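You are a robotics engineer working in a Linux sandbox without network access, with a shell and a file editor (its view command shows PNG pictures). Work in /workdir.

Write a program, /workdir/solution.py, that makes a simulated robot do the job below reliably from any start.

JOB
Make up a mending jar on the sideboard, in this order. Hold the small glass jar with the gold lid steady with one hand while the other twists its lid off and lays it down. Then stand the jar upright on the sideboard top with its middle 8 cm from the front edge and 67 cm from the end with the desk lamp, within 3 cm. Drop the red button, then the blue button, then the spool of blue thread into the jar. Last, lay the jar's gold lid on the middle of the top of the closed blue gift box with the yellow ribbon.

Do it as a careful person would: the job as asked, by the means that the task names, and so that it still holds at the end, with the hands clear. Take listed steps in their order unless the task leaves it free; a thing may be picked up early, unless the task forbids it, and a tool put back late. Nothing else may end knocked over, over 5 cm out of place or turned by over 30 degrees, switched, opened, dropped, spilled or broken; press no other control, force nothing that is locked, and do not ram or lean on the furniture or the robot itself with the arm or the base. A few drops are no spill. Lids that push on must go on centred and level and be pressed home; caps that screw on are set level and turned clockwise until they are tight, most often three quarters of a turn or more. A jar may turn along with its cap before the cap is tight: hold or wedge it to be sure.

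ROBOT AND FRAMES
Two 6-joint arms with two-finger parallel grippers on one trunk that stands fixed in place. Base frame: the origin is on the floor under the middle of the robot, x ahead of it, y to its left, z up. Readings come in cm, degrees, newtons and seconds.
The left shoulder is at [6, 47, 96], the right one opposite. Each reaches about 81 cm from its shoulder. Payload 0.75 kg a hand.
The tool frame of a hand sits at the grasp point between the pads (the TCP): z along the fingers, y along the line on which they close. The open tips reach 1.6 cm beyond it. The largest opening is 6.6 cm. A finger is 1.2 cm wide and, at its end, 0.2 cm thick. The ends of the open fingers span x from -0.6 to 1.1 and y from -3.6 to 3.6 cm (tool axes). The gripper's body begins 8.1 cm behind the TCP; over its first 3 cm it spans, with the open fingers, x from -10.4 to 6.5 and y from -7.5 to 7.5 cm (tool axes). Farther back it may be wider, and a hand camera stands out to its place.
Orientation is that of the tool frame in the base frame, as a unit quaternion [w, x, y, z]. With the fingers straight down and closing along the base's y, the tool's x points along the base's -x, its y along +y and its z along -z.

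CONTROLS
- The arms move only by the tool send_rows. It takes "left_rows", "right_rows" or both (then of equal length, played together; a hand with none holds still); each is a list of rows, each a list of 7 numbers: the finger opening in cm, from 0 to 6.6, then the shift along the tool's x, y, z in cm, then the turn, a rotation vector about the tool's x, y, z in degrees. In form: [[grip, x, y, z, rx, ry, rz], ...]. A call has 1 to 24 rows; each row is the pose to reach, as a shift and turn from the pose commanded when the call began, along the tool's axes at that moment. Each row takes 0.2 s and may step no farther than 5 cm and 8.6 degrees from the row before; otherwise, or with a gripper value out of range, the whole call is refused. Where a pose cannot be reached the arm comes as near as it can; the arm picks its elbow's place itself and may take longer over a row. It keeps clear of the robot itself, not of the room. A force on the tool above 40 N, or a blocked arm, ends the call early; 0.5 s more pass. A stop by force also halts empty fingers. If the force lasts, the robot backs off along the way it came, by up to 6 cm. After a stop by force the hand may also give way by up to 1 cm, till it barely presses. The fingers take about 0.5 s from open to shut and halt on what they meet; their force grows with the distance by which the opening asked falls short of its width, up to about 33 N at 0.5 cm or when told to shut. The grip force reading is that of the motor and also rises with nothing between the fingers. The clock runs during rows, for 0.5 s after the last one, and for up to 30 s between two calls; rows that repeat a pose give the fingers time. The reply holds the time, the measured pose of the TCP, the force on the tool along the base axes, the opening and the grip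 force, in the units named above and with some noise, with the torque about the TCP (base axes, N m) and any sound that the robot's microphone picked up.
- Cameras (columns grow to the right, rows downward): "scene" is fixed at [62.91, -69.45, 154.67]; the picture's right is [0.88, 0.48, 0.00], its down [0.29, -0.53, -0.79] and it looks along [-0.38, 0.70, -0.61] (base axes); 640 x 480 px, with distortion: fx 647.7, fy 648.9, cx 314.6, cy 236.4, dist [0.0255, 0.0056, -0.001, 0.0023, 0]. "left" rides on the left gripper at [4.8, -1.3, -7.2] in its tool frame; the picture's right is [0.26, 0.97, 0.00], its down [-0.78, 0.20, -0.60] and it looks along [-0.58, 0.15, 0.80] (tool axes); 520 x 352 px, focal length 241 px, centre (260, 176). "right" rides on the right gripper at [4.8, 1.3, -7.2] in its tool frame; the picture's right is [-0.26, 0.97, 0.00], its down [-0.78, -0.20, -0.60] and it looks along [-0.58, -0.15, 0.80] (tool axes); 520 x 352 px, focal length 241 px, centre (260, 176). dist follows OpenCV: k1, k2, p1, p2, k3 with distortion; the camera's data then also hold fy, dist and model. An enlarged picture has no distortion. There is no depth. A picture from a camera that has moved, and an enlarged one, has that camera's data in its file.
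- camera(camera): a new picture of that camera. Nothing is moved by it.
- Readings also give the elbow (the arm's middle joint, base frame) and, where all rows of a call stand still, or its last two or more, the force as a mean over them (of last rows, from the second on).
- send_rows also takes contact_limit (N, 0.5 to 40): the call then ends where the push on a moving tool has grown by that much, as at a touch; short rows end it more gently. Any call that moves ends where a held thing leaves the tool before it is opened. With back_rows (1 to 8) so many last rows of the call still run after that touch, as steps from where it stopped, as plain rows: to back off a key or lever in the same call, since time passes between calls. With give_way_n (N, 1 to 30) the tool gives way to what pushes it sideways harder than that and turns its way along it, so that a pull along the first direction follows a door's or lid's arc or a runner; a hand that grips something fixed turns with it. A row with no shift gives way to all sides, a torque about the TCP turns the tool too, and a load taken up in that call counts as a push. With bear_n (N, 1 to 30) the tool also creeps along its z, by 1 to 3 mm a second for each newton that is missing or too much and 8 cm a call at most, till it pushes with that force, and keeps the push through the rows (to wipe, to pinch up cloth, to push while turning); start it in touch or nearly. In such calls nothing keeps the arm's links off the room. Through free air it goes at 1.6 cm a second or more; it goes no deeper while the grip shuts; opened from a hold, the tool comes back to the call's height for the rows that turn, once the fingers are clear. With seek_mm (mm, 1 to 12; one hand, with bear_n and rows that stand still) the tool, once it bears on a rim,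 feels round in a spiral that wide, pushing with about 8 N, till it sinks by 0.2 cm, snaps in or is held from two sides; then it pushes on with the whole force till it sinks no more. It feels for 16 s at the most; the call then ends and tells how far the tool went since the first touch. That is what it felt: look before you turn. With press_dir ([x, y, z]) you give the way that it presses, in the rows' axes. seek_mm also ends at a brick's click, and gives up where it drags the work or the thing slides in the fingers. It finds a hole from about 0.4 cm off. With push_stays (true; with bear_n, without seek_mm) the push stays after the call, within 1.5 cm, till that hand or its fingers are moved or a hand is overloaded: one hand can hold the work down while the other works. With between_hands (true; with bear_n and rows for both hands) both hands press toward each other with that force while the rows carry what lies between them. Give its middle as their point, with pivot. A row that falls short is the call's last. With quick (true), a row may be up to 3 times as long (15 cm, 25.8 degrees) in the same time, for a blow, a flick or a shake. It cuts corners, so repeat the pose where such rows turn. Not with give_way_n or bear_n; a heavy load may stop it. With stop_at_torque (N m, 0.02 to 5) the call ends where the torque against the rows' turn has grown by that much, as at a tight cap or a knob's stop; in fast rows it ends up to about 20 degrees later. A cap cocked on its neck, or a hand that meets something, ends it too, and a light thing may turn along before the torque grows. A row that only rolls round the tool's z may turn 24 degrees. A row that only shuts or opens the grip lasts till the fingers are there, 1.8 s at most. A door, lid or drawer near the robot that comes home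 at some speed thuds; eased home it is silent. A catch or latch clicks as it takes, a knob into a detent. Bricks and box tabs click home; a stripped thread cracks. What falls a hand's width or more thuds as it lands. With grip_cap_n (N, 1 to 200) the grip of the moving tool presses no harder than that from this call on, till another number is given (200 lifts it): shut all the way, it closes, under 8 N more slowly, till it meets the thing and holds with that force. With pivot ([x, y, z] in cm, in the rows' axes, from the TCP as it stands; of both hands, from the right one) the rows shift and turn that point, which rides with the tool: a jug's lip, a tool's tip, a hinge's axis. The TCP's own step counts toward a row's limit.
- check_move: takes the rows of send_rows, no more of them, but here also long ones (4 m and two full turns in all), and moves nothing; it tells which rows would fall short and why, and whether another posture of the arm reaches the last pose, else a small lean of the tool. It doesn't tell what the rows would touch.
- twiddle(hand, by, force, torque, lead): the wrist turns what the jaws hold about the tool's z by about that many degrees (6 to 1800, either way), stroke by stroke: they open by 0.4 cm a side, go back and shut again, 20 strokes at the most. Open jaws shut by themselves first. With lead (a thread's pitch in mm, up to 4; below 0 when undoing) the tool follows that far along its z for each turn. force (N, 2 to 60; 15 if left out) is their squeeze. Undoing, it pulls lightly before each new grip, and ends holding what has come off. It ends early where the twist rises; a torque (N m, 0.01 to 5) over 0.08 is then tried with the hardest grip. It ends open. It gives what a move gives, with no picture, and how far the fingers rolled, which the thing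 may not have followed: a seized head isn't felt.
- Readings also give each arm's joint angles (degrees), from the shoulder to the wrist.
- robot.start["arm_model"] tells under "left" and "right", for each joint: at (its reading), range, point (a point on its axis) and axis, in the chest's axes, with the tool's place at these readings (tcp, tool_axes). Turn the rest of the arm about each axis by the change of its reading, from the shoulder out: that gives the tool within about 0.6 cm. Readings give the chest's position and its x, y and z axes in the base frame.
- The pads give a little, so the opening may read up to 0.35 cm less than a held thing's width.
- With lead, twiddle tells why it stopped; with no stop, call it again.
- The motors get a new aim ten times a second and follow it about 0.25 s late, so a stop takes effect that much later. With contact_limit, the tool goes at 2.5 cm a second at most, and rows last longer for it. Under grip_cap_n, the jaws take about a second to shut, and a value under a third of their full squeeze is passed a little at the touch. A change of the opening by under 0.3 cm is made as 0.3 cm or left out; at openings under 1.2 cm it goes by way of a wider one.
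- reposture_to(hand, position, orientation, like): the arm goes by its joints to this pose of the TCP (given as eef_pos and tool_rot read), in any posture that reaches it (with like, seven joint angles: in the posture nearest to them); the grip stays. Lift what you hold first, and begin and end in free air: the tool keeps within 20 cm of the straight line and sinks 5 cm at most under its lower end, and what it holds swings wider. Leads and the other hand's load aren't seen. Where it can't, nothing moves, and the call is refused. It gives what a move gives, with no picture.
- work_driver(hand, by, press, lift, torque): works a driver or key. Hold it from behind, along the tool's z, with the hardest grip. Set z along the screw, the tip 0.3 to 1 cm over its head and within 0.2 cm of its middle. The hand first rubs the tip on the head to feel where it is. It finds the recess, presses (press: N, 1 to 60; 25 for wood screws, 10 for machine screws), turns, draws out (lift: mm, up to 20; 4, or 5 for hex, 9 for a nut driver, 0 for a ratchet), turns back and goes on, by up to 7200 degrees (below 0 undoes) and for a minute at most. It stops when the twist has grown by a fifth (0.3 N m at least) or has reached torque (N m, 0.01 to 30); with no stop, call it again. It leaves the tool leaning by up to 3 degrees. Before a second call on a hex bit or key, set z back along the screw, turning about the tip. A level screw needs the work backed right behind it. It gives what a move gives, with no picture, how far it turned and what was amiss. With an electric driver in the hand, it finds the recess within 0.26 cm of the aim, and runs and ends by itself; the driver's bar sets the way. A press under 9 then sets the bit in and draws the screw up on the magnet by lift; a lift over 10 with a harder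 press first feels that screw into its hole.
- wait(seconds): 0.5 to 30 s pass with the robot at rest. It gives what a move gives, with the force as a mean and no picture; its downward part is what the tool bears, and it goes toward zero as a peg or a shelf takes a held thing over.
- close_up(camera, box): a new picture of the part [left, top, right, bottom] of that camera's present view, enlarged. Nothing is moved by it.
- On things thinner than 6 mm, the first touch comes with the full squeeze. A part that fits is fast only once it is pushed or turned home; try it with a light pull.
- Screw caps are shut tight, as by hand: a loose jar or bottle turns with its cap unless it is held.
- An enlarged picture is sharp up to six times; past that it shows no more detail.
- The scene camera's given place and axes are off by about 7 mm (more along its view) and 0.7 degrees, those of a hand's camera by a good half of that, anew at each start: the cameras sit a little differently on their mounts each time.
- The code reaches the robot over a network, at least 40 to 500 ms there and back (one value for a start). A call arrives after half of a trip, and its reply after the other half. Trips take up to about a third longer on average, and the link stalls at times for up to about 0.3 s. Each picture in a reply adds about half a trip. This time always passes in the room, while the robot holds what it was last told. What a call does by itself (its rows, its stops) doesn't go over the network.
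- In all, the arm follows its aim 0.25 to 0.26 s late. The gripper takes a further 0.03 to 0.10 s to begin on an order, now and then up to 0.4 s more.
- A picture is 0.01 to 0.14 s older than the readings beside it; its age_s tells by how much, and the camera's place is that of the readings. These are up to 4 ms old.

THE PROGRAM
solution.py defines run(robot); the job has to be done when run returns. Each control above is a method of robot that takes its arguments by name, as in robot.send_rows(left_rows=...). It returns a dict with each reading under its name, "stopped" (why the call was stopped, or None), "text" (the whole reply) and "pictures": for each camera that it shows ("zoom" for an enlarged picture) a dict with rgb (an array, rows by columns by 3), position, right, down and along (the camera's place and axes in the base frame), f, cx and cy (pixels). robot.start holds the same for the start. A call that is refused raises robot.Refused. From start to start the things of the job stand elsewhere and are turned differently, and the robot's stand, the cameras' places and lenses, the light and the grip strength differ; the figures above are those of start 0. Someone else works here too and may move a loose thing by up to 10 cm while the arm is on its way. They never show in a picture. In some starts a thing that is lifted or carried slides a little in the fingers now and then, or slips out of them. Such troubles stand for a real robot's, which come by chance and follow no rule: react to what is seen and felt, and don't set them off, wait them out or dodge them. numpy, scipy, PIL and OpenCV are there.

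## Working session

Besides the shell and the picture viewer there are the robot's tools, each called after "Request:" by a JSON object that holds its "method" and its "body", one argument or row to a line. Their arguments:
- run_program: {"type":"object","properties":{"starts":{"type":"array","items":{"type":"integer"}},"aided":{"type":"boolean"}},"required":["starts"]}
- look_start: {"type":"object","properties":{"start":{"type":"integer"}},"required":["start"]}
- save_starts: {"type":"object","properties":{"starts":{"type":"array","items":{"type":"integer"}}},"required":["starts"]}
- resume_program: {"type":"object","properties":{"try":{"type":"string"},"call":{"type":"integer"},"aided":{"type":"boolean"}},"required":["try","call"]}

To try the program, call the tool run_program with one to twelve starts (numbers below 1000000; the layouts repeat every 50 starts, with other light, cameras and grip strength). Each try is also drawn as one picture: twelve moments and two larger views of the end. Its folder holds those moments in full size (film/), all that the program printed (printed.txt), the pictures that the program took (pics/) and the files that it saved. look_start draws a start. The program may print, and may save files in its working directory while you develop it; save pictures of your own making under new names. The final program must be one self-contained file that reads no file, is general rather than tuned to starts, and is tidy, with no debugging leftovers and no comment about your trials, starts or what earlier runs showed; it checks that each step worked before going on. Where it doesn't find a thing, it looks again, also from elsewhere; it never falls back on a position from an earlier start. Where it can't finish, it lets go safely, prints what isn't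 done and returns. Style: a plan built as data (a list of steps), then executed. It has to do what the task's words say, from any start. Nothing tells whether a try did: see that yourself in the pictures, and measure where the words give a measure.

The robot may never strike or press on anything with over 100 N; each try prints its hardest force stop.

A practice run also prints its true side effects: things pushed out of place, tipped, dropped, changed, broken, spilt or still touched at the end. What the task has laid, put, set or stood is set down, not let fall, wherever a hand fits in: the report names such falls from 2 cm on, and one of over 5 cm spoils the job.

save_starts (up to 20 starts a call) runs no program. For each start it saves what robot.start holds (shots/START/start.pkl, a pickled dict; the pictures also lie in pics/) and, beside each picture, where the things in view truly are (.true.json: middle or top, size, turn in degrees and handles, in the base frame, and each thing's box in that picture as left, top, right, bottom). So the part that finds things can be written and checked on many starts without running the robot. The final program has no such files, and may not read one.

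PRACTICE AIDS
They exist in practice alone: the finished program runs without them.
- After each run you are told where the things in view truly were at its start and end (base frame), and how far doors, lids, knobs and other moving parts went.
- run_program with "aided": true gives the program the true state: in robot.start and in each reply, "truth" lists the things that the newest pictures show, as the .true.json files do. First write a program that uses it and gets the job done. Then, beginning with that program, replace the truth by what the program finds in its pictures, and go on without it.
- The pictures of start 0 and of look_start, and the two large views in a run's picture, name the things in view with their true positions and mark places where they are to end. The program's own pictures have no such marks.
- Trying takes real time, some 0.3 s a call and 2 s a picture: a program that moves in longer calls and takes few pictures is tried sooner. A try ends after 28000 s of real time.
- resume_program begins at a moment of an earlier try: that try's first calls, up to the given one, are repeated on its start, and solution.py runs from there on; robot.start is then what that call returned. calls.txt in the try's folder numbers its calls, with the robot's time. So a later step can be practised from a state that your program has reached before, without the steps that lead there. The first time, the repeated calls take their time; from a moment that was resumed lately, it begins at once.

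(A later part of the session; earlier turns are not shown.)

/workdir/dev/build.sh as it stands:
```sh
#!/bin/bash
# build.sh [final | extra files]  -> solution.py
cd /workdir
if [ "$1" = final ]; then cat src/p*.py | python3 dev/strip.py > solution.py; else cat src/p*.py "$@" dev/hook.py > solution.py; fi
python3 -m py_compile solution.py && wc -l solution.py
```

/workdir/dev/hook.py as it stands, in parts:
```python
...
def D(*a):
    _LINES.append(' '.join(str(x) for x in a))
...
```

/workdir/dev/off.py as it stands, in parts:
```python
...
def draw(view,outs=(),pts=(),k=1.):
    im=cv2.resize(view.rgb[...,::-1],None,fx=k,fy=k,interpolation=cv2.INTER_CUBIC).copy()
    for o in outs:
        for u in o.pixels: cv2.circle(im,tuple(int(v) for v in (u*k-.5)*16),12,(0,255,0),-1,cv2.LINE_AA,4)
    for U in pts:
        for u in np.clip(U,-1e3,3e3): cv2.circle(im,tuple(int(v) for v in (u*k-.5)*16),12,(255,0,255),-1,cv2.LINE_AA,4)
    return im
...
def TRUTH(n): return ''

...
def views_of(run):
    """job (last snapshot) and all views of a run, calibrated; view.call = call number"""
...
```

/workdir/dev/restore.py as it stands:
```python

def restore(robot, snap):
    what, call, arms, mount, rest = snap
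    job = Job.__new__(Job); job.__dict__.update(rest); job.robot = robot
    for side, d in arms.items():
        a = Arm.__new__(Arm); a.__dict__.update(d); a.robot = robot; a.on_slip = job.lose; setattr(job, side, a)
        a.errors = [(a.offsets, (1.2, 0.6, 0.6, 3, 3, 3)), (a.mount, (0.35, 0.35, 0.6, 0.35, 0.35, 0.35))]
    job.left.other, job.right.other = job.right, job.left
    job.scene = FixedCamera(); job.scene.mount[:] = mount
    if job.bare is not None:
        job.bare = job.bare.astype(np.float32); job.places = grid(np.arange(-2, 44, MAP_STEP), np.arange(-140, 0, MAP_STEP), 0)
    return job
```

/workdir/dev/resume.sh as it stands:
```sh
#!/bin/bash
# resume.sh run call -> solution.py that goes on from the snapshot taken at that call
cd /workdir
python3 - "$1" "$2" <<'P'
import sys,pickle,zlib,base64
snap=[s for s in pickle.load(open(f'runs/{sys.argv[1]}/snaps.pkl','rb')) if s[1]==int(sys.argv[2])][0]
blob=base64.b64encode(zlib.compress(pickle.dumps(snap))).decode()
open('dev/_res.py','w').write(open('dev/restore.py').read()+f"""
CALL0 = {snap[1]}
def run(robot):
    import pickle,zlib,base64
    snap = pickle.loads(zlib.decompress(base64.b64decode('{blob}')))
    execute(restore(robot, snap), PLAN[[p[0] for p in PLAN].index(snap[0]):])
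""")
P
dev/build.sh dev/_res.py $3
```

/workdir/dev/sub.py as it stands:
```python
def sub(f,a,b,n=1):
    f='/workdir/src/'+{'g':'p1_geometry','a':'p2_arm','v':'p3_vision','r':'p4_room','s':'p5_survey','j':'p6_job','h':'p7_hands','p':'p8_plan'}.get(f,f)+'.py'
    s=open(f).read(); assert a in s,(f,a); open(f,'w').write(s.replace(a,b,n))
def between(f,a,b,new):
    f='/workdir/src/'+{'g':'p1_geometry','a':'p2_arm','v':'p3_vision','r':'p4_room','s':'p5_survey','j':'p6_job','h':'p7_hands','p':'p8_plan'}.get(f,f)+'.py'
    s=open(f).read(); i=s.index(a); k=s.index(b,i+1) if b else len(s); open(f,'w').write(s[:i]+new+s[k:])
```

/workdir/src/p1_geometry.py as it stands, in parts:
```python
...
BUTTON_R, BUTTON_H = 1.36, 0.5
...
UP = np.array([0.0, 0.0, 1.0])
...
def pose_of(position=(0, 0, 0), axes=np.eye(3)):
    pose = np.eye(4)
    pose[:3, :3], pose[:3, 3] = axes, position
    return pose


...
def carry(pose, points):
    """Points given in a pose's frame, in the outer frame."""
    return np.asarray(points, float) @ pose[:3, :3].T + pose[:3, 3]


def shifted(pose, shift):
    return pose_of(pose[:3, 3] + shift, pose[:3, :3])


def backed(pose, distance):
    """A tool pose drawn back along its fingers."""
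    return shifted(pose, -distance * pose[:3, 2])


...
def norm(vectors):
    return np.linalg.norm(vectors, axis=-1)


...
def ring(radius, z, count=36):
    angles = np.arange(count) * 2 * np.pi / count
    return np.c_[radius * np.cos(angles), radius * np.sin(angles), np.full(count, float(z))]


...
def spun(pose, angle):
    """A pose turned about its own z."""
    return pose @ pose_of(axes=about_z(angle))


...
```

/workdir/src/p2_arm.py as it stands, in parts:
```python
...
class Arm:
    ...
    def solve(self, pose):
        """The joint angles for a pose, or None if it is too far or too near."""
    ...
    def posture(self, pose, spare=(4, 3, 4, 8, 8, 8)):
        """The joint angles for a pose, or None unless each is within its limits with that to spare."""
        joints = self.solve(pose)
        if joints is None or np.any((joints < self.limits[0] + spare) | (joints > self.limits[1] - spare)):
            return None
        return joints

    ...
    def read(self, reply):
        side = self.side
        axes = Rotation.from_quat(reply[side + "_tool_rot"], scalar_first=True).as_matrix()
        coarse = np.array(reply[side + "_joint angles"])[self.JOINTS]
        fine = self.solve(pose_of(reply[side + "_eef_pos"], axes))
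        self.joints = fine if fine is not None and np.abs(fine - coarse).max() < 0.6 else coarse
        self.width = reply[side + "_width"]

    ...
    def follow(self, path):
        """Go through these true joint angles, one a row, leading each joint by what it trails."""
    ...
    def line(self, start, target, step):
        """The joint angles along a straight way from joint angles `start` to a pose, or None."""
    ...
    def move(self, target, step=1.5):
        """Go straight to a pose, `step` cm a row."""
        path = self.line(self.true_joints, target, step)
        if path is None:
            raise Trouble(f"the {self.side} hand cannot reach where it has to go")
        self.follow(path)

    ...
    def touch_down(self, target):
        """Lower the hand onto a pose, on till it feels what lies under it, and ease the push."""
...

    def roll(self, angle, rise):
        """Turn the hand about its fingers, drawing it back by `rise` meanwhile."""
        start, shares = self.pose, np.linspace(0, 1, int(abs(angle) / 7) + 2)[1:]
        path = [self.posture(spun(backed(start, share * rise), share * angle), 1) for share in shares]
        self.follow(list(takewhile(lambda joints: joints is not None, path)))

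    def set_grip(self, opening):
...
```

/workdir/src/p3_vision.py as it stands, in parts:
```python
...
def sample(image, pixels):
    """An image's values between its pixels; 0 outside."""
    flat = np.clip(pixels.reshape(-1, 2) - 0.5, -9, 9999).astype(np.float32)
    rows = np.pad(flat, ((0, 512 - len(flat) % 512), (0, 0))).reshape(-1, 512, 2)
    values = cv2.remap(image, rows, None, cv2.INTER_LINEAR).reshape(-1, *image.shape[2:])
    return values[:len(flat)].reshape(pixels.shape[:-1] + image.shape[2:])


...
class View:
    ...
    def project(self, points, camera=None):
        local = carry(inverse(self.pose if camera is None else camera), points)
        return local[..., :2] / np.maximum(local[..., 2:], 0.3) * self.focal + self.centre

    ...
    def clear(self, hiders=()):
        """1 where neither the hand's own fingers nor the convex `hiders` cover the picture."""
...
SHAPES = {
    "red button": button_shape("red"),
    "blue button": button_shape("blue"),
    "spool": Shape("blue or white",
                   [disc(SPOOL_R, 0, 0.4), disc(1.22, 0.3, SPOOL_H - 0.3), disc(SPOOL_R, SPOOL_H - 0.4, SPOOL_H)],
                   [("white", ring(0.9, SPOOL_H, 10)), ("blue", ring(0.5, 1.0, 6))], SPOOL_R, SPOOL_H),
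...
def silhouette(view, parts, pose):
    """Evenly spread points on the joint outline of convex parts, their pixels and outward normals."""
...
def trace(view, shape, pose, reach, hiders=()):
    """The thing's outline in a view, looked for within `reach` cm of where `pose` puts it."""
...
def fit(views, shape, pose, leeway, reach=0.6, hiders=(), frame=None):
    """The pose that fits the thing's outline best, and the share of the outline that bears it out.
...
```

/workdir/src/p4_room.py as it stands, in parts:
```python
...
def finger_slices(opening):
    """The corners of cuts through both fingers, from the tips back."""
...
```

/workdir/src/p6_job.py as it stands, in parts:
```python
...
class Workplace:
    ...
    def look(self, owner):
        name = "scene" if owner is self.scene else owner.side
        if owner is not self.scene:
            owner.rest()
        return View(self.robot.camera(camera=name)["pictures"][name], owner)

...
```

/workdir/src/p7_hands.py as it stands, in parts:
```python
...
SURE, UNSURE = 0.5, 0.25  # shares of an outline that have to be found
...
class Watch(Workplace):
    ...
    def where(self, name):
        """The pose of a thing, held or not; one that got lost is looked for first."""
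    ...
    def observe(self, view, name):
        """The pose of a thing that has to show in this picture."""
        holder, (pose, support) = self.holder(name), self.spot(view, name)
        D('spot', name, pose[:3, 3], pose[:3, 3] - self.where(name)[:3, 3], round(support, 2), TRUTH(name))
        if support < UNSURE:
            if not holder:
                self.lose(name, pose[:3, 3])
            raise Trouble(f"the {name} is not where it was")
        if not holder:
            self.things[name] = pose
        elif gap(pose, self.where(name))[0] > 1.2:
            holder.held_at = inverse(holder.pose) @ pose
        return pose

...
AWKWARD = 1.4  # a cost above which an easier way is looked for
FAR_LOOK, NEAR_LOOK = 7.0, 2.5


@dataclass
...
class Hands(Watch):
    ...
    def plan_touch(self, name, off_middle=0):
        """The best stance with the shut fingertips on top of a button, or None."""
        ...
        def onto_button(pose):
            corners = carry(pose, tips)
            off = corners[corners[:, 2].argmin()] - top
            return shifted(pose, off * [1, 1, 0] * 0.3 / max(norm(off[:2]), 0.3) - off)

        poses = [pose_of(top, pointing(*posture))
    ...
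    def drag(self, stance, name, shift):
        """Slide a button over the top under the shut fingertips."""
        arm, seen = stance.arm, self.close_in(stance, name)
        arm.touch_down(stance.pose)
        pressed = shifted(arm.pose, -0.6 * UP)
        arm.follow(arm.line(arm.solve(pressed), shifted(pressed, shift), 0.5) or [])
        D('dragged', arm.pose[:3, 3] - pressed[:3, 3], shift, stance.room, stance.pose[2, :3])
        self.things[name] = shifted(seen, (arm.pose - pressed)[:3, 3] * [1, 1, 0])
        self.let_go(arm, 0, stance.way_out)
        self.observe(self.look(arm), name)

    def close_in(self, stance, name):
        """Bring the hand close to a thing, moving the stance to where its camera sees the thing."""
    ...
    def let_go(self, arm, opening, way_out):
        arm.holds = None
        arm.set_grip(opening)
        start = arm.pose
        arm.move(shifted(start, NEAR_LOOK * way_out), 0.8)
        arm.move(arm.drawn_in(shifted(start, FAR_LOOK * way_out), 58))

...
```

View /workdir/dev/m1.png

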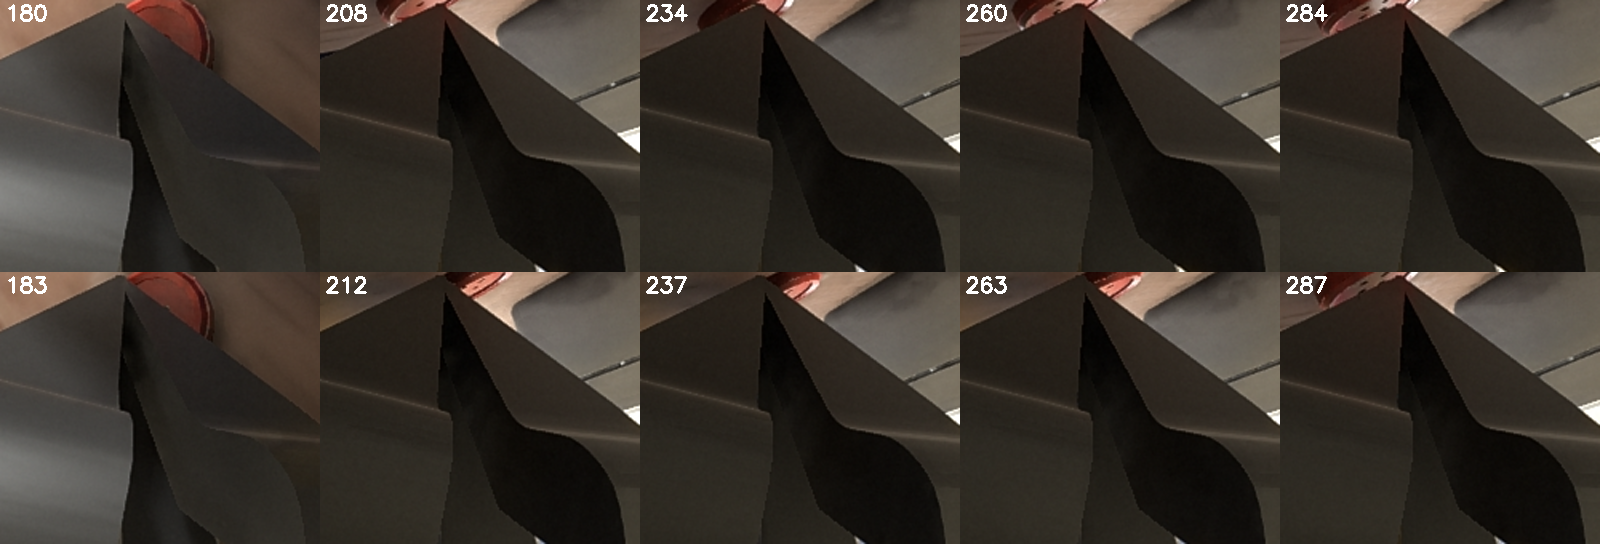

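```bash
cd /workdir; cat > dev/t20.py <<'E'
exec(open('/workdir/dev/off.py').read())
job,views=views_of('033_start114')
vs=[v for v in views if v.on_hand and v.owner.side=='left']
ims=[]
for v in vs:
    if v.call not in (39,43,49,52,122,125,22,25): continue
    tr=[t for t in v.truth if t['name']=='coat button' and t['centre'][0]>50]
    p=pose_of(np.r_[np.array(tr[0]['centre'][:2])+(0.4,0),80])
    pose,s=fit([v],SHAPES['red button'],p,(0.6,0.6,0,0,0,0),0.7)
    o=trace(v,SHAPES['red button'],pose,0.1)
    tips=carry(v.tool,finger_slices(0)[:,0].reshape(-1,3))
    print(v.call,pose[:3,3],tr[0]['centre'],round(s,2),tips[tips[:,2].argmin()])
    im=draw(v,[o],[v.project(carry(pose,ring(BUTTON_R,0.5,18))),v.project(tips)],3)
    ims.append(im[180:520,580:980])
while len(ims)%4: ims.append(ims[-1]*0)
cv2.imwrite('dev/m1.png',np.vstack([np.hstack(ims[k:k+4]) for k in range(0,len(ims),4)]))
print([v.call for v in vs])
E
python3 dev/t20.py
```

```text
22 [55.44  8.67 80.  ] [55.0, 8.7, 80.2] 0.27 [55.84  7.88 80.26]
25 [55.53  9.67 80.  ] [55.1, 9.8, 80.2] 0.28 [55.93  8.9  80.26]
39 [55.71 10.61 80.  ] [55.2, 10.3, 80.2] 0.47 [56.43 12.6  82.08]
49 [55.73 10.76 80.  ] [55.2, 10.3, 80.2] 0.34 [55.72 10.89 80.51]
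52 [55.83 11.12 80.  ] [55.2, 10.3, 80.2] 0.28 [55.78 12.28 79.84]
122 [55.78 10.78 80.  ] [55.2, 10.3, 80.2] 0.23 [55.88 10.16 80.27]
125 [55.75 11.55 80.  ] [55.1, 11.1, 80.2] 0.22 [55.88 10.91 80.25]
[6, 11, 22, 25, 30, 35, 39, 49, 52, 57, 60, 65, 74, 77, 82, 85, 89, 99, 102, 107, 110, 114, 122, 125, 130]
```

View /workdir/dev/m1.png

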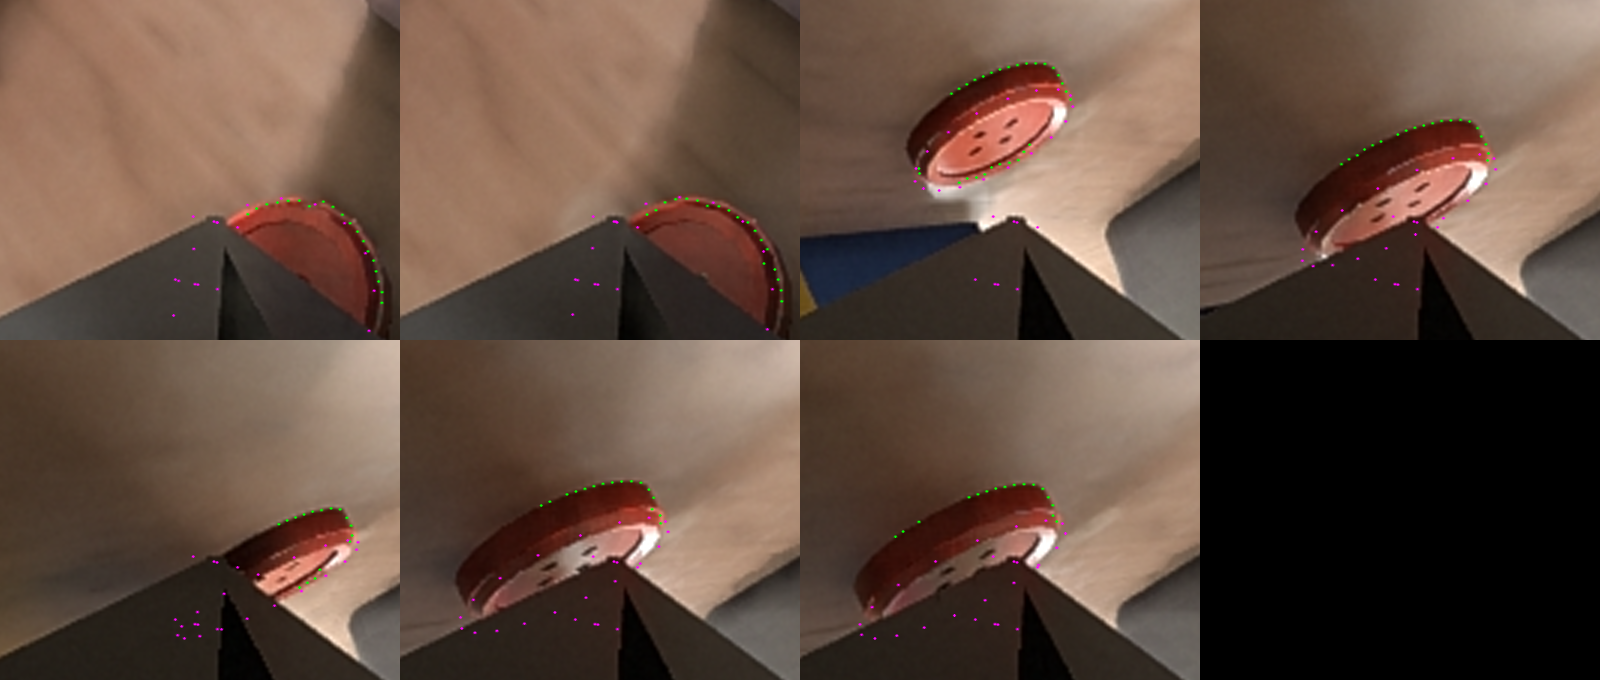

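```bash
cd /workdir; cat > dev/x_d.py <<'E'

def _drags(self):
    name = "red button"
    home = self.where(name)[:3, 3].copy() + (0, 0.8, 0)
    for off, press, step in ((-0.6, 0.6, 0.5), (-0.6, 0.6, 0.5), (-0.6, 1.3, 0.5), (-0.6, 1.3, 0.5), (-0.6, 0.6, 0.15), (-0.6, 0.6, 0.15), (-1.1, 0.6, 0.5), (-1.1, 0.6, 0.5), (-0.2, 1.3, 0.15), (-0.2, 1.3, 0.15)):
        sign = 1 if self.where(name)[1, 3] < home[1] + 1.5 else -1
        shift = np.array([0.1, 3.0, 0]) * sign
        stance = self.plan_touch(name, off * shift / norm(shift))
        arm, seen = stance.arm, self.close_in(stance, name)
        before = TRUTH(name)
        arm.touch_down(stance.pose)
        tips = carry(arm.pose, finger_slices(0)[:, 0].reshape(-1, 3))
        D('EXP tip', tips[tips[:, 2].argmin()] - seen[:3, 3], stance.pose[2, :3], len(REC.log))
        pressed = shifted(arm.pose, -press * UP)
        arm.follow(arm.line(arm.true_joints, pressed, 0.3) + arm.line(arm.solve(pressed), shifted(pressed, shift), step))
        view = self.look(arm)
        D('EXP', sign, off, press, step, arm.pose[:3, 3] - pressed[:3, 3], before[0], TRUTH(name), len(REC.log))
        self.let_go(arm, 0, stance.way_out)
        self.observe(self.look(arm), name)
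PLAN = [("drop the red button into the jar", _drags, ())]
ATTEMPTS = 1
E
dev/resume.sh 030_start114 130 dev/x_d.py
```

```text
2006 solution.py
```

Request:
{"method": "resume_program", "body": {
  "try": "030_start114",
  "call": 130,
  "aided": true
}}

```text
start 114: the program ran to its end; ended at 529 s after 219 calls; force stops 0; side effects: none; picture: runs/034_start114/film.png
truly, at the start (base frame, cm): small honey jar middle [45.0, 13.0, 95.5], turned -90.0 degrees; sideboard top top [49.8, -4.0, 80.0], turned -90.0 degrees; coat button middle [55.0, 8.8, 80.2], turned -142.0 degrees; jar small top [45.0, 13.0, 92.7], turned -90.0 degrees; coat button middle [31.7, -14.2, 80.2], turned 97.0 degrees; thread spool middle [36.0, -8.1, 82.1], turned 66.0 degrees; small honey jar lid middle [45.0, 13.0, 98.2], turned -90.0 degrees; gift box lid middle [45.0, 13.0, 89.7], turned -90.0 degrees; fifty pence till key middle [41.0, -46.4, 93.4], slid to -0.0 (shut 0.0, open 0.4); one pound fifty till key middle [41.0, -52.0, 93.4], slid to -0.0 (shut 0.0, open 0.4); twenty pence till key middle [41.0, -40.8, 93.4], slid to -0.0 (shut 0.0, open 0.4); clear till key middle [41.0, -57.6, 93.4], slid to -0.0 (shut 0.0, open 0.4); cash till key middle [41.0, -63.2, 93.4], slid to -0.0 (shut 0.0, open 0.4); shop till middle [48.0, -52.0, 90.2], turned -90.0 degrees; till drawer middle [42.6, -52.0, 83.2], slid to 0.0 (shut 0.0, open 15.0); gift box middle [45.0, 13.0, 84.8], turned -90.0 degrees
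truly, at the end (base frame, cm): small honey jar middle [36.9, -1.3, 83.2], turned -110.0 degrees; sideboard top top [49.8, -4.0, 80.0], turned -90.0 degrees; coat button middle [56.3, 11.4, 80.2], turned -144.0 degrees; jar small top [36.9, -1.3, 80.4], turned -110.0 degrees; coat button middle [31.7, -14.2, 80.2], turned 97.0 degrees; thread spool middle [36.0, -8.1, 82.1], turned 66.0 degrees; small honey jar lid middle [42.6, -23.5, 80.8], turned 130.0 degrees; gift box lid middle [44.9, 12.4, 89.7], turned -91.0 degrees; desk lamp cord middle [66.3, 25.8, 81.9]; gift box middle [44.9, 12.5, 84.8], turned -91.0 degrees; cash box lid middle [57.8, -13.0, 87.6], turned to -0.0 degrees (shut 0.0, open 105.0); cash box middle [58.0, -13.0, 82.6], turned -90.0 degrees; cash box key middle [48.9, -13.1, 83.6], turned to 0.0 degrees (shut 0.0, open 90.0); top sideboard drawer middle [43.2, -4.0, 63.0], slid to 0.0 (shut 0.0, open 30.8); twenty pence till key middle [41.0, -40.8, 93.4], slid to -0.0 (shut 0.0, open 0.4); fifty pence till key middle [41.0, -46.4, 93.4], slid to -0.0 (shut 0.0, open 0.4)
truly, parts that move: fifty pence till key slides from 0 (shut) to 4 (open) mm: -0 at the start, -0 to -0 on the way, -0 at the end; one pound fifty till key slides from 0 (shut) to 4 (open) mm: -0 at the start, -0 to -0 on the way, -0 at the end; twenty pence till key slides from 0 (shut) to 4 (open) mm: -0 at the start, -0 to -0 on the way, -0 at the end; clear till key slides from 0 (shut) to 4 (open) mm: -0 at the start, -0 to -0 on the way, -0 at the end; cash till key slides from 0 (shut) to 4 (open) mm: -0 at the start, -0 to -0 on the way, -0 at the end; till drawer slides from 0 (shut) to 150 (open) mm: 0 at the start, 0 to 0 on the way, 0 at the end; cash box key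 turns from 0 (shut) to 90 (open) degrees: 0 at the start, 0 to 0 on the way, 0 at the end; cash box lid turns from 0 (shut) to 105 (open) degrees: -0 at the start, -0 to -0 on the way, -0 at the end
```

```bash
cd /workdir; grep -E "EXP|TROUBLE|Error" runs/034_start114/dbg.txt | cut -c1-200
```

```text
EXP tip [ 0.34 -0.85  0.28] [ 0.47 -0.64 -0.6 ] 16
EXP 1 -0.6 0.6 0.5 [0.1  2.6  0.57] ([55.0, 8.8], 80.0, 0) [([55.1, 11.4], 80.0, 0), ([31.7, -14.2], 80.0, 0)] 19
EXP tip [0.55 0.65 0.25] [-0.36  0.64 -0.68] 40
EXP -1 -0.6 0.6 0.5 [ 0.07 -2.67  0.23] ([55.1, 12.2], 80.0, 0) [([55.0, 11.9], 79.9, 30), ([31.7, -14.2], 80.0, 0)] 43
EXP tip [0.34 0.52 0.34] [ 0.58 -0.36 -0.73] 63
EXP -1 -0.6 1.3 0.5 [ 0.55 -2.73  1.28] ([55.0, 13.0], 80.0, 0) [([55.7, 10.1], 80.0, 0), ([31.7, -14.2], 80.0, 0)] 66
EXP tip [0.24 0.81 0.21] [ 0.07  0.72 -0.69] 88
EXP -1 -0.6 1.3 0.5 [ 0.61 -2.76  1.27] ([55.4, 11.6], 80.0, 0) [([55.9, 9.0], 80.0, 0), ([31.7, -14.2], 80.0, 0)] 91
EXP tip [ 0.47 -0.8   0.31] [ 0.5  -0.56 -0.66] 108
EXP 1 -0.6 0.6 0.15 [-0.02  2.78  0.13] ([55.5, 9.9], 80.0, 0) [([55.5, 10.5], 79.6, 48), ([31.7, -14.2], 80.0, 0)] 111
EXP tip [ 0.54 -0.95  0.32] [ 0.52 -0.54 -0.66] 127
EXP 1 -0.6 0.6 0.15 [-0.05  2.71  0.12] ([55.4, 10.5], 80.0, 0) [([55.4, 10.5], 80.0, 0), ([31.7, -14.2], 80.0, 0)] 130
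EXP tip [ 0.13 -1.06  0.3 ] [ 0.51 -0.54 -0.67] 146
EXP 1 -1.1 0.6 0.5 [0.09 2.88 0.23] ([55.4, 10.5], 80.0, 0) [([55.4, 10.5], 80.0, 0), ([31.7, -14.2], 80.0, 0)] 149
EXP tip [ 0.41 -1.24  0.15] [ 0.52 -0.57 -0.64] 168
EXP 1 -1.1 0.6 0.5 [0.12 2.61 0.51] ([55.4, 10.5], 80.0, 0) [([55.5, 13.2], 80.0, 0), ([31.7, -14.2], 80.0, 0)] 171
EXP tip [0.4  0.14 0.33] [ 0.56 -0.4  -0.72] 188
EXP -1 -0.2 1.3 0.15 [ 0.66 -2.69  1.28] ([55.4, 14.0], 80.0, 0) [([56.3, 11.1], 80.0, 0), ([31.7, -14.2], 80.0, 0)] 192
EXP tip [0.41 0.1  0.34] [ 0.55 -0.43 -0.71] 210
EXP -1 -0.2 1.3 0.15 [ 0.7  -2.6   1.26] ([55.8, 12.6], 80.0, 0) [([56.8, 9.8], 80.0, 0), ([31.7, -14.2], 80.0, 0)] 214
```

```bash
cd /workdir; cat dev/sub.py; python3 - <<'E'
import sys; sys.path.insert(0,'dev')
from sub import *
sub('h','''            off = corners[corners[:, 2].argmin()] - top
            return shifted(pose, off * [1, 1, 0] * 0.3 / max(norm(off[:2]), 0.3) - off)
''','''            lowest = corners[corners[:, 2] < corners[:, 2].min() + 0.1]
            return shifted(pose, top - lowest.mean(0))
''')
E
cat > dev/x_d.py <<'E'

def _drags(self):
    name = "red button"
    home = self.where(name)[:3, 3].copy() + (0, 0.8, 0)
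    todo = [(-0.3, 1.2), (0, 0.6), (-0.3, 0.6), (0, 1.2), (-0.5, 1.2), (-0.3, 1.2), (-0.3, 0.9)]
    while todo:
        sign = 1 if self.where(name)[1, 3] < home[1] + 1.0 else -1
        off, press = todo.pop(0) if sign > 0 else (-0.3, 0.9)
        shift = np.array([0.1, 3.0, 0]) if sign > 0 else home - (0, 0.8, 0) - self.where(name)[:3, 3]
        stance = self.plan_touch(name, off * shift / norm(shift))
        arm, seen = stance.arm, self.close_in(stance, name)
        before = TRUTH(name)
        arm.touch_down(stance.pose)
        tips = carry(arm.pose, finger_slices(0)[:, 0].reshape(-1, 3))
        D('EXP tip', tips[tips[:, 2].argmin()] - seen[:3, 3], stance.pose[2, :3], len(REC.log))
        pressed = shifted(arm.pose, -press * UP)
        arm.follow(arm.line(arm.true_joints, pressed, 0.3) + arm.line(arm.solve(pressed), shifted(pressed, shift), 0.5))
        view = self.look(arm)
        D('EXP', sign, off, press, shift, arm.pose[:3, 3] - pressed[:3, 3], before[0], TRUTH(name)[0], len(REC.log))
        arm.move(shifted(arm.pose, (press + 0.6) * UP), 0.6)
        self.let_go(arm, 0, stance.way_out)
        self.observe(self.look(arm), name)
        if len(REC.log) > 330: break
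PLAN = [("drop the red button into the jar", _drags, ())]
ATTEMPTS = 1
E
dev/resume.sh 030_start114 130 dev/x_d.py
```

```text
def sub(f,a,b,n=1):
    f='/workdir/src/'+{'g':'p1_geometry','a':'p2_arm','v':'p3_vision','r':'p4_room','s':'p5_survey','j':'p6_job','h':'p7_hands','p':'p8_plan'}.get(f,f)+'.py'
    s=open(f).read(); assert a in s,(f,a); open(f,'w').write(s.replace(a,b,n))
def between(f,a,b,new):
    f='/workdir/src/'+{'g':'p1_geometry','a':'p2_arm','v':'p3_vision','r':'p4_room','s':'p5_survey','j':'p6_job','h':'p7_hands','p':'p8_plan'}.get(f,f)+'.py'
    s=open(f).read(); i=s.index(a); k=s.index(b,i+1) if b else len(s); open(f,'w').write(s[:i]+new+s[k:])
2010 solution.py
```

Request:
{"method": "resume_program", "body": {
  "try": "030_start114",
  "call": 130,
  "aided": true
}}

```text
start 114: the program ran to its end; ended at 291 s after 37 calls; force stops 0; side effects: coat button is still touched; picture: runs/035_start114/film.png
truly, at the start (base frame, cm): small honey jar middle [45.0, 13.0, 95.5], turned -90.0 degrees; sideboard top top [49.8, -4.0, 80.0], turned -90.0 degrees; coat button middle [55.0, 8.8, 80.2], turned -142.0 degrees; jar small top [45.0, 13.0, 92.7], turned -90.0 degrees; coat button middle [31.7, -14.2, 80.2], turned 97.0 degrees; thread spool middle [36.0, -8.1, 82.1], turned 66.0 degrees; small honey jar lid middle [45.0, 13.0, 98.2], turned -90.0 degrees; gift box lid middle [45.0, 13.0, 89.7], turned -90.0 degrees; fifty pence till key middle [41.0, -46.4, 93.4], slid to -0.0 (shut 0.0, open 0.4); one pound fifty till key middle [41.0, -52.0, 93.4], slid to -0.0 (shut 0.0, open 0.4); twenty pence till key middle [41.0, -40.8, 93.4], slid to -0.0 (shut 0.0, open 0.4); clear till key middle [41.0, -57.6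, 93.4], slid to -0.0 (shut 0.0, open 0.4); cash till key middle [41.0, -63.2, 93.4], slid to -0.0 (shut 0.0, open 0.4); shop till middle [48.0, -52.0, 90.2], turned -90.0 degrees; till drawer middle [42.6, -52.0, 83.2], slid to 0.0 (shut 0.0, open 15.0); gift box middle [45.0, 13.0, 84.8], turned -90.0 degrees
truly, at the end (base frame, cm): small honey jar middle [36.9, -1.3, 83.2], turned -110.0 degrees; sideboard top top [49.8, -4.0, 80.0], turned -90.0 degrees; coat button middle [55.0, 11.5, 80.2], turned -142.0 degrees; jar small top [36.9, -1.3, 80.4], turned -110.0 degrees; coat button middle [31.7, -14.2, 80.2], turned 97.0 degrees; thread spool middle [36.0, -8.1, 82.1], turned 66.0 degrees; small honey jar lid middle [42.6, -23.5, 80.8], turned 130.0 degrees; gift box lid middle [45.0, 13.0, 89.7], turned -90.0 degrees; gift box middle [45.0, 13.0, 84.8], turned -90.0 degrees; desk lamp cord middle [66.3, 25.8, 81.9]; cash box middle [58.0, -13.0, 82.6], turned -90.0 degrees; cash box lid middle [57.8, -13.0, 87.6], turned to -0.0 degrees (shut 0.0, open 105.0); cash box key middle [48.9, -13.1, 83.6], turned to 0.0 degrees (shut 0.0, open 90.0); top sideboard drawer middle [43.2, -4.0, 63.0], slid to 0.0 (shut 0.0, open 30.8); twenty pence till key middle [41.0, -40.8, 93.4], slid to -0.0 (shut 0.0, open 0.4); coin middle [36.0, -16.0, 80.1], turned -90.0 degrees
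truly, parts that move: fifty pence till key slides from 0 (shut) to 4 (open) mm: -0 at the start, -0 to -0 on the way, -0 at the end; one pound fifty till key slides from 0 (shut) to 4 (open) mm: -0 at the start, -0 to -0 on the way, -0 at the end; twenty pence till key slides from 0 (shut) to 4 (open) mm: -0 at the start, -0 to -0 on the way, -0 at the end; clear till key slides from 0 (shut) to 4 (open) mm: -0 at the start, -0 to -0 on the way, -0 at the end; cash till key slides from 0 (shut) to 4 (open) mm: -0 at the start, -0 to -0 on the way, -0 at the end; till drawer slides from 0 (shut) to 150 (open) mm: 0 at the start, 0 to 0 on the way, 0 at the end; cash box key turns from 0 (shut) to 90 (open) degrees: 0 at the start, 0 to 0 on the way, 0 at the end; cash box lid turns from 0 (shut) to 105 (open) degrees: -0 at the start, -0 to -0 on the way, -0 at the end
ressed, shift), 0.5))
               ~~~~~~~~~~~~~~~~~~~~~~~~~~~~~~~~~~~~~~~~^~~~~~~~~~~~~~~~~~~~~~~~~~~~~~~~~~~~~~~~~~~~~~~~~~~~~~~~~~~~
TypeError: can only concatenate list (not "NoneType") to list
```

```bash
cd /workdir; grep -E "EXP|TROUBLE|Error" runs/035_start114/dbg.txt | cut -c1-200
```

```text
EXP tip [ 0.13 -0.47  0.28] [ 0.51 -0.61 -0.61] 15
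EXP 1 -0.3 1.2 [0.1 3.  0. ] [0.05 2.26 1.15] ([55.0, 8.8], 80.0, 0) ([55.0, 11.1], 80.0, 0) 18
EXP tip [0.23 0.11 0.29] [-0.38  0.66 -0.65] 37
TypeError: can only concatenate list (not "NoneType") to list
```

```bash
cd /workdir; python3 - <<'E'
s=open('dev/x_d.py').read()
s=s.replace("        arm.follow(arm.line(arm.true","        while not arm.line(arm.solve(pressed), shifted(pressed, shift), 0.5): shift = shift * 0.8\n        arm.follow(arm.line(arm.true")
s=s.replace("< home[1] + 1.0","< home[1] + 1.6")
open('dev/x_d.py','w').write(s)
E
dev/resume.sh 030_start114 130 dev/x_d.py
```

```text
2011 solution.py
```

Request:
{"method": "resume_program", "body": {
  "try": "030_start114",
  "call": 130,
  "aided": true
}}

```text
start 114: the program ran to its end; ended at 260 s after 15 calls; force stops 0; side effects: none; picture: runs/036_start114/film.png
truly, at the start (base frame, cm): small honey jar middle [45.0, 13.0, 95.5], turned -90.0 degrees; sideboard top top [49.8, -4.0, 80.0], turned -90.0 degrees; coat button middle [55.0, 8.8, 80.2], turned -142.0 degrees; jar small top [45.0, 13.0, 92.7], turned -90.0 degrees; coat button middle [31.7, -14.2, 80.2], turned 97.0 degrees; thread spool middle [36.0, -8.1, 82.1], turned 66.0 degrees; small honey jar lid middle [45.0, 13.0, 98.2], turned -90.0 degrees; gift box lid middle [45.0, 13.0, 89.7], turned -90.0 degrees; fifty pence till key middle [41.0, -46.4, 93.4], slid to -0.0 (shut 0.0, open 0.4); one pound fifty till key middle [41.0, -52.0, 93.4], slid to -0.0 (shut 0.0, open 0.4); twenty pence till key middle [41.0, -40.8, 93.4], slid to -0.0 (shut 0.0, open 0.4); clear till key middle [41.0, -57.6, 93.4], slid to -0.0 (shut 0.0, open 0.4); cash till key middle [41.0, -63.2, 93.4], slid to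 -0.0 (shut 0.0, open 0.4); shop till middle [48.0, -52.0, 90.2], turned -90.0 degrees; till drawer middle [42.6, -52.0, 83.2], slid to 0.0 (shut 0.0, open 15.0); gift box middle [45.0, 13.0, 84.8], turned -90.0 degrees
truly, at the end (base frame, cm): small honey jar middle [36.9, -1.3, 83.2], turned -110.0 degrees; sideboard top top [49.8, -4.0, 80.0], turned -90.0 degrees; coat button middle [55.0, 8.8, 80.2], turned -142.0 degrees; jar small top [36.9, -1.3, 80.4], turned -110.0 degrees; coat button middle [31.7, -14.2, 80.2], turned 97.0 degrees; thread spool middle [36.0, -8.1, 82.1], turned 66.0 degrees; small honey jar lid middle [42.6, -23.5, 80.8], turned 130.0 degrees; gift box lid middle [45.0, 13.0, 89.7], turned -90.0 degrees; twenty pence till key middle [41.0, -40.8, 93.4], slid to -0.0 (shut 0.0, open 0.4); fifty pence till key middle [41.0, -46.4, 93.4], slid to -0.0 (shut 0.0, open 0.4); one pound fifty till key middle [41.0, -52.0, 93.4], slid to -0.0 (shut 0.0, open 0.4); coin middle [34.0, -28.0, 80.1], turned -90.0 degrees; coin middle [36.0, -24.0, 80.1], turned -90.0 degrees; coin middle [34.0, -20.0, 80.1], turned -90.0 degrees; clear till key middle [41.0, -57.6, 93.4], slid to -0.0 (shut 0.0, open 0.4); coin middle [36.0, -16.0, 80.1], turned -90.0 degrees
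truly, parts that move: fifty pence till key slides from 0 (shut) to 4 (open) mm: -0 at the start, -0 to -0 on the way, -0 at the end; one pound fifty till key slides from 0 (shut) to 4 (open) mm: -0 at the start, -0 to -0 on the way, -0 at the end; twenty pence till key slides from 0 (shut) to 4 (open) mm: -0 at the start, -0 to -0 on the way, -0 at the end; clear till key slides from 0 (shut) to 4 (open) mm: -0 at the start, -0 to -0 on the way, -0 at the end; cash till key slides from 0 (shut) to 4 (open) mm: -0 at the start, -0 to -0 on the way, -0 at the end; till drawer slides from 0 (shut) to 150 (open) mm: 0 at the start, 0 to 0 on the way, 0 at the end; cash box key turns from 0 (shut) to 90 (open) degrees: 0 at the start, 0 to 0 on the way, 0 at the end; cash box lid turns from 0 (shut) to 105 (open) degrees: -0 at the start, -0 to -0 on the way, -0 at the end
drop the red button into the jar: the red button is not where it was
Not done: drop the red button into the jar
```

```bash
cd /workdir; grep -E "EXP|TROUBLE|Error" runs/036_start114/dbg.txt | cut -c1-200
```

```text
TROUBLE the red button is not where it was 13
```

```bash
cd /workdir; cat runs/036_start114/dbg.txt | cut -c1-200; head -12 runs/035_start114/dbg.txt | cut -c1-200; grep -h "^spot red" runs/034_start114/dbg.txt | awk '{print $0}' | sed -E 's/.*\] ([0-9.]+) \[\(.*/\1/' | tr '\n' ' '
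```

```text
== drop the red button into the jar 130
travel right [ 16.34 -32.28 113.99] 1 0.5 2.2 [ 55. -31. 103.   0. 108.   0.]
travel left [56.6  12.19 87.95] 8 -0.3 0.0 [20. 60. 41. 54. 81. 33.]
   settle 0 [-0.03  0.01 -0.93] 1.4
   settle 1 [ 0.02 -0.01  0.34] 0.7
spot red button [55.43  8.73 80.  ] [0.08 0.18 0.  ] 0.41 [([55.0, 8.8], 80.0, 0), ([31.7, -14.2], 80.0, 0)]
   settle 0 [0.14 0.02 0.68] 0.7
   settle 1 [ 0.08 -0.03  0.  ] 0.8
spot red button [55.42  8.65 80.  ] [-0.01 -0.08  0.  ] 0.23 [([55.0, 8.8], 80.0, 0), ([31.7, -14.2], 80.0, 0)]
TROUBLE the red button is not where it was 13
travel left [ 16.34  32.24 113.99] 4 0.0 0.2 [ 55. -31. 103.  -0. 108.   0.]
cpu 1 calls 15
== drop the red button into the jar 130
travel right [ 16.34 -32.28 113.99] 1 0.5 2.2 [ 55. -31. 103.   0. 108.   0.]
travel left [56.6  12.19 87.95] 8 -0.3 0.0 [20. 60. 41. 54. 81. 33.]
   settle 0 [-0.05  0.09 -0.76] 0.8
spot red button [55.48  8.71 80.  ] [0.13 0.16 0.  ] 0.43 [([55.0, 8.8], 80.0, 0), ([31.7, -14.2], 80.0, 0)]
   settle 0 [0.15 0.03 0.64] 0.5
   settle 1 [ 0.08 -0.09  0.13] 0.8
spot red button [55.44  8.69 80.  ] [-0.04 -0.02  0.  ] 0.36 [([55.0, 8.8], 80.0, 0), ([31.7, -14.2], 80.0, 0)]
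   settle 0 [-0.1   0.04 -0.03] 0.2
   touch 0.35 [ 0.12 -0.12 -0.12]
   touch 0.75 [ 0.13 -0.15 -0.24]
EXP tip [ 0.13 -0.47  0.28] [ 0.51 -0.61 -0.61] 15
0.89 0.45 0.87 0.62 0.69 0.85 0.86 0.64 0.89 0.78 0.73 0.79 0.59 0.3 0.78 0.51 0.35 0.78 0.51 0.28 0.6 0.56 0.4 0.51 0.95 0.67 0.83 0.84 0.67 0.9 
```

```bash
cd /workdir; python3 - <<'E'
import sys; sys.path.insert(0,'dev')
from sub import *
sub('h','''        if support < UNSURE:
            if not holder:''','''        in_sight = sample(view.clear(), silhouette(view, SHAPES[name].parts, pose)[1]).mean()
        if support < UNSURE * np.clip(1.4 * in_sight, 0.5, 1):
            if not holder:''')
E
dev/resume.sh 030_start114 130 dev/x_d.py
```

```text
2012 solution.py
```

Request:
{"method": "resume_program", "body": {
  "try": "030_start114",
  "call": 130,
  "aided": true
}}

```text
start 114: the program ran to its end; ended at 256 s after 17 calls; force stops 0; side effects: coat button is still touched; picture: runs/037_start114/film.png
truly, at the start (base frame, cm): small honey jar middle [45.0, 13.0, 95.5], turned -90.0 degrees; sideboard top top [49.8, -4.0, 80.0], turned -90.0 degrees; coat button middle [55.0, 8.8, 80.2], turned -142.0 degrees; jar small top [45.0, 13.0, 92.7], turned -90.0 degrees; coat button middle [31.7, -14.2, 80.2], turned 97.0 degrees; thread spool middle [36.0, -8.1, 82.1], turned 66.0 degrees; small honey jar lid middle [45.0, 13.0, 98.2], turned -90.0 degrees; gift box lid middle [45.0, 13.0, 89.7], turned -90.0 degrees; fifty pence till key middle [41.0, -46.4, 93.4], slid to -0.0 (shut 0.0, open 0.4); one pound fifty till key middle [41.0, -52.0, 93.4], slid to -0.0 (shut 0.0, open 0.4); twenty pence till key middle [41.0, -40.8, 93.4], slid to -0.0 (shut 0.0, open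 0.4); clear till key middle [41.0, -57.6, 93.4], slid to -0.0 (shut 0.0, open 0.4); cash till key middle [41.0, -63.2, 93.4], slid to -0.0 (shut 0.0, open 0.4); shop till middle [48.0, -52.0, 90.2], turned -90.0 degrees; till drawer middle [42.6, -52.0, 83.2], slid to 0.0 (shut 0.0, open 15.0); gift box middle [45.0, 13.0, 84.8], turned -90.0 degrees
truly, at the end (base frame, cm): small honey jar middle [36.9, -1.3, 83.2], turned -110.0 degrees; sideboard top top [49.8, -4.0, 80.0], turned -90.0 degrees; coat button middle [55.0, 8.8, 80.2], turned -142.0 degrees; jar small top [36.9, -1.3, 80.4], turned -110.0 degrees; coat button middle [31.7, -14.2, 80.2], turned 97.0 degrees; thread spool middle [36.0, -8.1, 82.1], turned 66.0 degrees; small honey jar lid middle [42.6, -23.5, 80.8], turned 130.0 degrees; gift box lid middle [45.0, 13.0, 89.7], turned -90.0 degrees; gift box middle [45.0, 13.0, 84.8], turned -90.0 degrees; desk lamp cord middle [66.3, 25.8, 81.9]; cash box middle [58.0, -13.0, 82.6], turned -90.0 degrees; cash box lid middle [57.8, -13.0, 87.6], turned to -0.0 degrees (shut 0.0, open 105.0); cash box key middle [48.9, -13.1, 83.6], turned to 0.0 degrees (shut 0.0, open 90.0); top sideboard drawer middle [43.2, -4.0, 63.0], slid to 0.0 (shut 0.0, open 30.8); coin middle [36.0, -16.0, 80.1], turned -90.0 degrees; twenty pence till key middle [41.0, -40.8, 93.4], slid to -0.0 (shut 0.0, open 0.4)
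truly, parts that move: fifty pence till key slides from 0 (shut) to 4 (open) mm: -0 at the start, -0 to -0 on the way, -0 at the end; one pound fifty till key slides from 0 (shut) to 4 (open) mm: -0 at the start, -0 to -0 on the way, -0 at the end; twenty pence till key slides from 0 (shut) to 4 (open) mm: -0 at the start, -0 to -0 on the way, -0 at the end; clear till key slides from 0 (shut) to 4 (open) mm: -0 at the start, -0 to -0 on the way, -0 at the end; cash till key slides from 0 (shut) to 4 (open) mm: -0 at the start, -0 to -0 on the way, -0 at the end; till drawer slides from 0 (shut) to 150 (open) mm: 0 at the start, 0 to 0 on the way, 0 at the end; cash box key turns from 0 (shut) to 90 (open) degrees: 0 at the start, 0 to 0 on the way, 0 at the end; cash box lid turns from 0 (shut) to 105 (open) degrees: -0 at the start, -0 to -0 on the way, -0 at the end
, shift), 0.5))
               ~~~~~~~~~~~~~~~~~~~~~~~~~~~~~~~~~~~~~~~~^~~~~~~~~~~~~~~~~~~~~~~~~~~~~~~~~~~~~~~~~~~~~~~~~~~~~~~~~~~~
TypeError: unsupported operand type(s) for +: 'NoneType' and 'list'
```

```bash
cd /workdir; grep -E "EXP|TROUBLE|Error" runs/037_start114/dbg.txt | cut -c1-200
```

```text
EXP tip [ 0.16 -0.46  0.33] [ 0.51 -0.61 -0.61] 17
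TypeError: unsupported operand type(s) for +: 'NoneType' and 'list'
```

```bash
cd /workdir; python3 - <<'E'
import sys; sys.path.insert(0,'dev')
from sub import *
sub('a','''    def roll(self, angle, rise):
        """Turn the hand about its fingers, drawing it back by `rise` meanwhile."""
        start, shares = self.pose, np.linspace(0, 1, int(abs(angle) / 7) + 2)[1:]
        path = [self.posture(spun(backed(start, share * rise), share * angle), 1) for share in shares]
        self.follow(list(takewhile(lambda joints: joints is not None, path)))
''','''    def pass_through(self, poses):
        """Go through those of these poses that are in reach."""
        path = [self.posture(pose, 1) for pose in poses]
        self.follow([joints for joints in path if joints is not None])

    def roll(self, angle, rise):
        """Turn the hand about its fingers, drawing it back by `rise` meanwhile."""
        start, shares = self.pose, np.linspace(0, 1, int(abs(angle) / 7) + 2)[1:]
        path = [self.posture(spun(backed(start, share * rise), share * angle), 1) for share in shares]
        self.follow(list(takewhile(lambda joints: joints is not None, path)))

    def wipe(self, shift, press):
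        """Press down by that much beyond the touch, shift the hand, and take the push off again."""
        start, shares = self.pose, np.linspace(0, 1, int(norm(shift) / 0.5) + 2)[1:]
        ways = [*(-share * press * UP for share in (0.3, 0.6, 1)), *(share * shift - press * UP for share in shares)]
        path = [self.posture(shifted(start, way), 1) for way in ways + [shift - press * UP] * 2]
        self.follow([joints for joints in path if joints is not None])
        D('wiped', self.pose[:3, 3] - start[:3, 3], shift, sum(j is None for j in path))
        self.move(shifted(self.pose, (press + 0.3) * UP), 0.6)
''')
sub('a','''    def pass_through(self, poses):
        """Go through those of these poses that are in reach."""
        path = [self.posture(pose, 1) for pose in poses]
        self.follow([joints for joints in path if joints is not None])

''','')
between('h','''        pressed = shifted(arm.pose, -0.6 * UP)''','''        self.let_go(arm, 0, stance.way_out)''','''        arm.wipe(shift, DRAG_PRESS)
        self.things[name] = shifted(seen, (arm.pose - stance.pose)[:3, 3] * [1, 1, 0])
''')
sub('h','FAR_LOOK, NEAR_LOOK = 7.0, 2.5\n','FAR_LOOK, NEAR_LOOK = 7.0, 2.5\nDRAG_PRESS = 1.0\n')
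E
cat > dev/x_d.py <<'E'

def _drags(self):
    global DRAG_PRESS
    name = "red button"
    home = self.where(name)[:3, 3].copy() + (0, 0.8, 0)
    todo = [(-0.3, 1.2), (0, 0.6), (-0.3, 0.6), (0, 1.2), (-0.5, 1.2), (-0.3, 1.2), (-0.3, 0.9)]
    while todo:
        sign = 1 if self.where(name)[1, 3] < home[1] + 1.6 else -1
        off, DRAG_PRESS = todo.pop(0) if sign > 0 else (-0.3, 0.9)
        shift = np.array([0.1, 3.0, 0]) if sign > 0 else home - (0, 0.8, 0) - self.where(name)[:3, 3]
        stance = self.plan_touch(name, off * shift / norm(shift))
        before = TRUTH(name)
        try: self.drag(stance, name, shift)
        except Trouble as t: D('EXP', t)
        D('EXP', sign, off, DRAG_PRESS, shift, stance.pose[2, :3], before and before[0], TRUTH(name)[0], len(REC.log))
        if len(REC.log) > 330: break
PLAN = [("drop the red button into the jar", _drags, ())]
ATTEMPTS = 1
E
dev/resume.sh 030_start114 130 dev/x_d.py
```

```text
2012 solution.py
```

Request:
{"method": "resume_program", "body": {
  "try": "030_start114",
  "call": 130,
  "aided": true
}}

```text
start 114: the program ran to its end; ended at 488 s after 165 calls; force stops 0; side effects: none; picture: runs/038_start114/film.png
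truly, at the start (base frame, cm): small honey jar middle [45.0, 13.0, 95.5], turned -90.0 degrees; sideboard top top [49.8, -4.0, 80.0], turned -90.0 degrees; coat button middle [55.0, 8.8, 80.2], turned -142.0 degrees; jar small top [45.0, 13.0, 92.7], turned -90.0 degrees; coat button middle [31.7, -14.2, 80.2], turned 97.0 degrees; thread spool middle [36.0, -8.1, 82.1], turned 66.0 degrees; small honey jar lid middle [45.0, 13.0, 98.2], turned -90.0 degrees; gift box lid middle [45.0, 13.0, 89.7], turned -90.0 degrees; fifty pence till key middle [41.0, -46.4, 93.4], slid to -0.0 (shut 0.0, open 0.4); one pound fifty till key middle [41.0, -52.0, 93.4], slid to -0.0 (shut 0.0, open 0.4); twenty pence till key middle [41.0, -40.8, 93.4], slid to -0.0 (shut 0.0, open 0.4); clear till key middle [41.0, -57.6, 93.4], slid to -0.0 (shut 0.0, open 0.4); cash till key middle [41.0, -63.2, 93.4], slid to -0.0 (shut 0.0, open 0.4); shop till middle [48.0, -52.0, 90.2], turned -90.0 degrees; till drawer middle [42.6, -52.0, 83.2], slid to 0.0 (shut 0.0, open 15.0); gift box middle [45.0, 13.0, 84.8], turned -90.0 degrees
truly, at the end (base frame, cm): small honey jar middle [36.9, -1.3, 83.2], turned -110.0 degrees; sideboard top top [49.8, -4.0, 80.0], turned -90.0 degrees; coat button middle [54.7, 12.4, 80.2], turned -144.0 degrees; jar small top [36.9, -1.3, 80.4], turned -110.0 degrees; coat button middle [31.7, -14.2, 80.2], turned 97.0 degrees; thread spool middle [36.0, -8.1, 82.1], turned 66.0 degrees; small honey jar lid middle [42.6, -23.5, 80.8], turned 130.0 degrees; gift box lid middle [45.0, 13.0, 89.7], turned -90.0 degrees; desk lamp cord middle [66.3, 25.8, 81.9]; gift box middle [45.0, 13.0, 84.8], turned -90.0 degrees; cash box lid middle [57.8, -13.0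, 87.6], turned to -0.0 degrees (shut 0.0, open 105.0); cash box middle [58.0, -13.0, 82.6], turned -90.0 degrees; cash box key middle [48.9, -13.1, 83.6], turned to 0.0 degrees (shut 0.0, open 90.0); twenty pence till key middle [41.0, -40.8, 93.4], slid to -0.0 (shut 0.0, open 0.4); top sideboard drawer middle [43.2, -4.0, 63.0], slid to 0.0 (shut 0.0, open 30.8); desk lamp middle [50.1, 54.0, 102.8], turned -90.0 degrees
truly, parts that move: fifty pence till key slides from 0 (shut) to 4 (open) mm: -0 at the start, -0 to -0 on the way, -0 at the end; one pound fifty till key slides from 0 (shut) to 4 (open) mm: -0 at the start, -0 to -0 on the way, -0 at the end; twenty pence till key slides from 0 (shut) to 4 (open) mm: -0 at the start, -0 to -0 on the way, -0 at the end; clear till key slides from 0 (shut) to 4 (open) mm: -0 at the start, -0 to -0 on the way, -0 at the end; cash till key slides from 0 (shut) to 4 (open) mm: -0 at the start, -0 to -0 on the way, -0 at the end; till drawer slides from 0 (shut) to 150 (open) mm: 0 at the start, 0 to 0 on the way, 0 at the end; cash box key turns from 0 (shut) to 90 (open) degrees: 0 at the start, 0 to 0 on the way, 0 at the end; cash box lid turns from 0 (shut) to 105 (open) degrees: -0 at the start, -0 to -0 on the way, -0 at the end
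```

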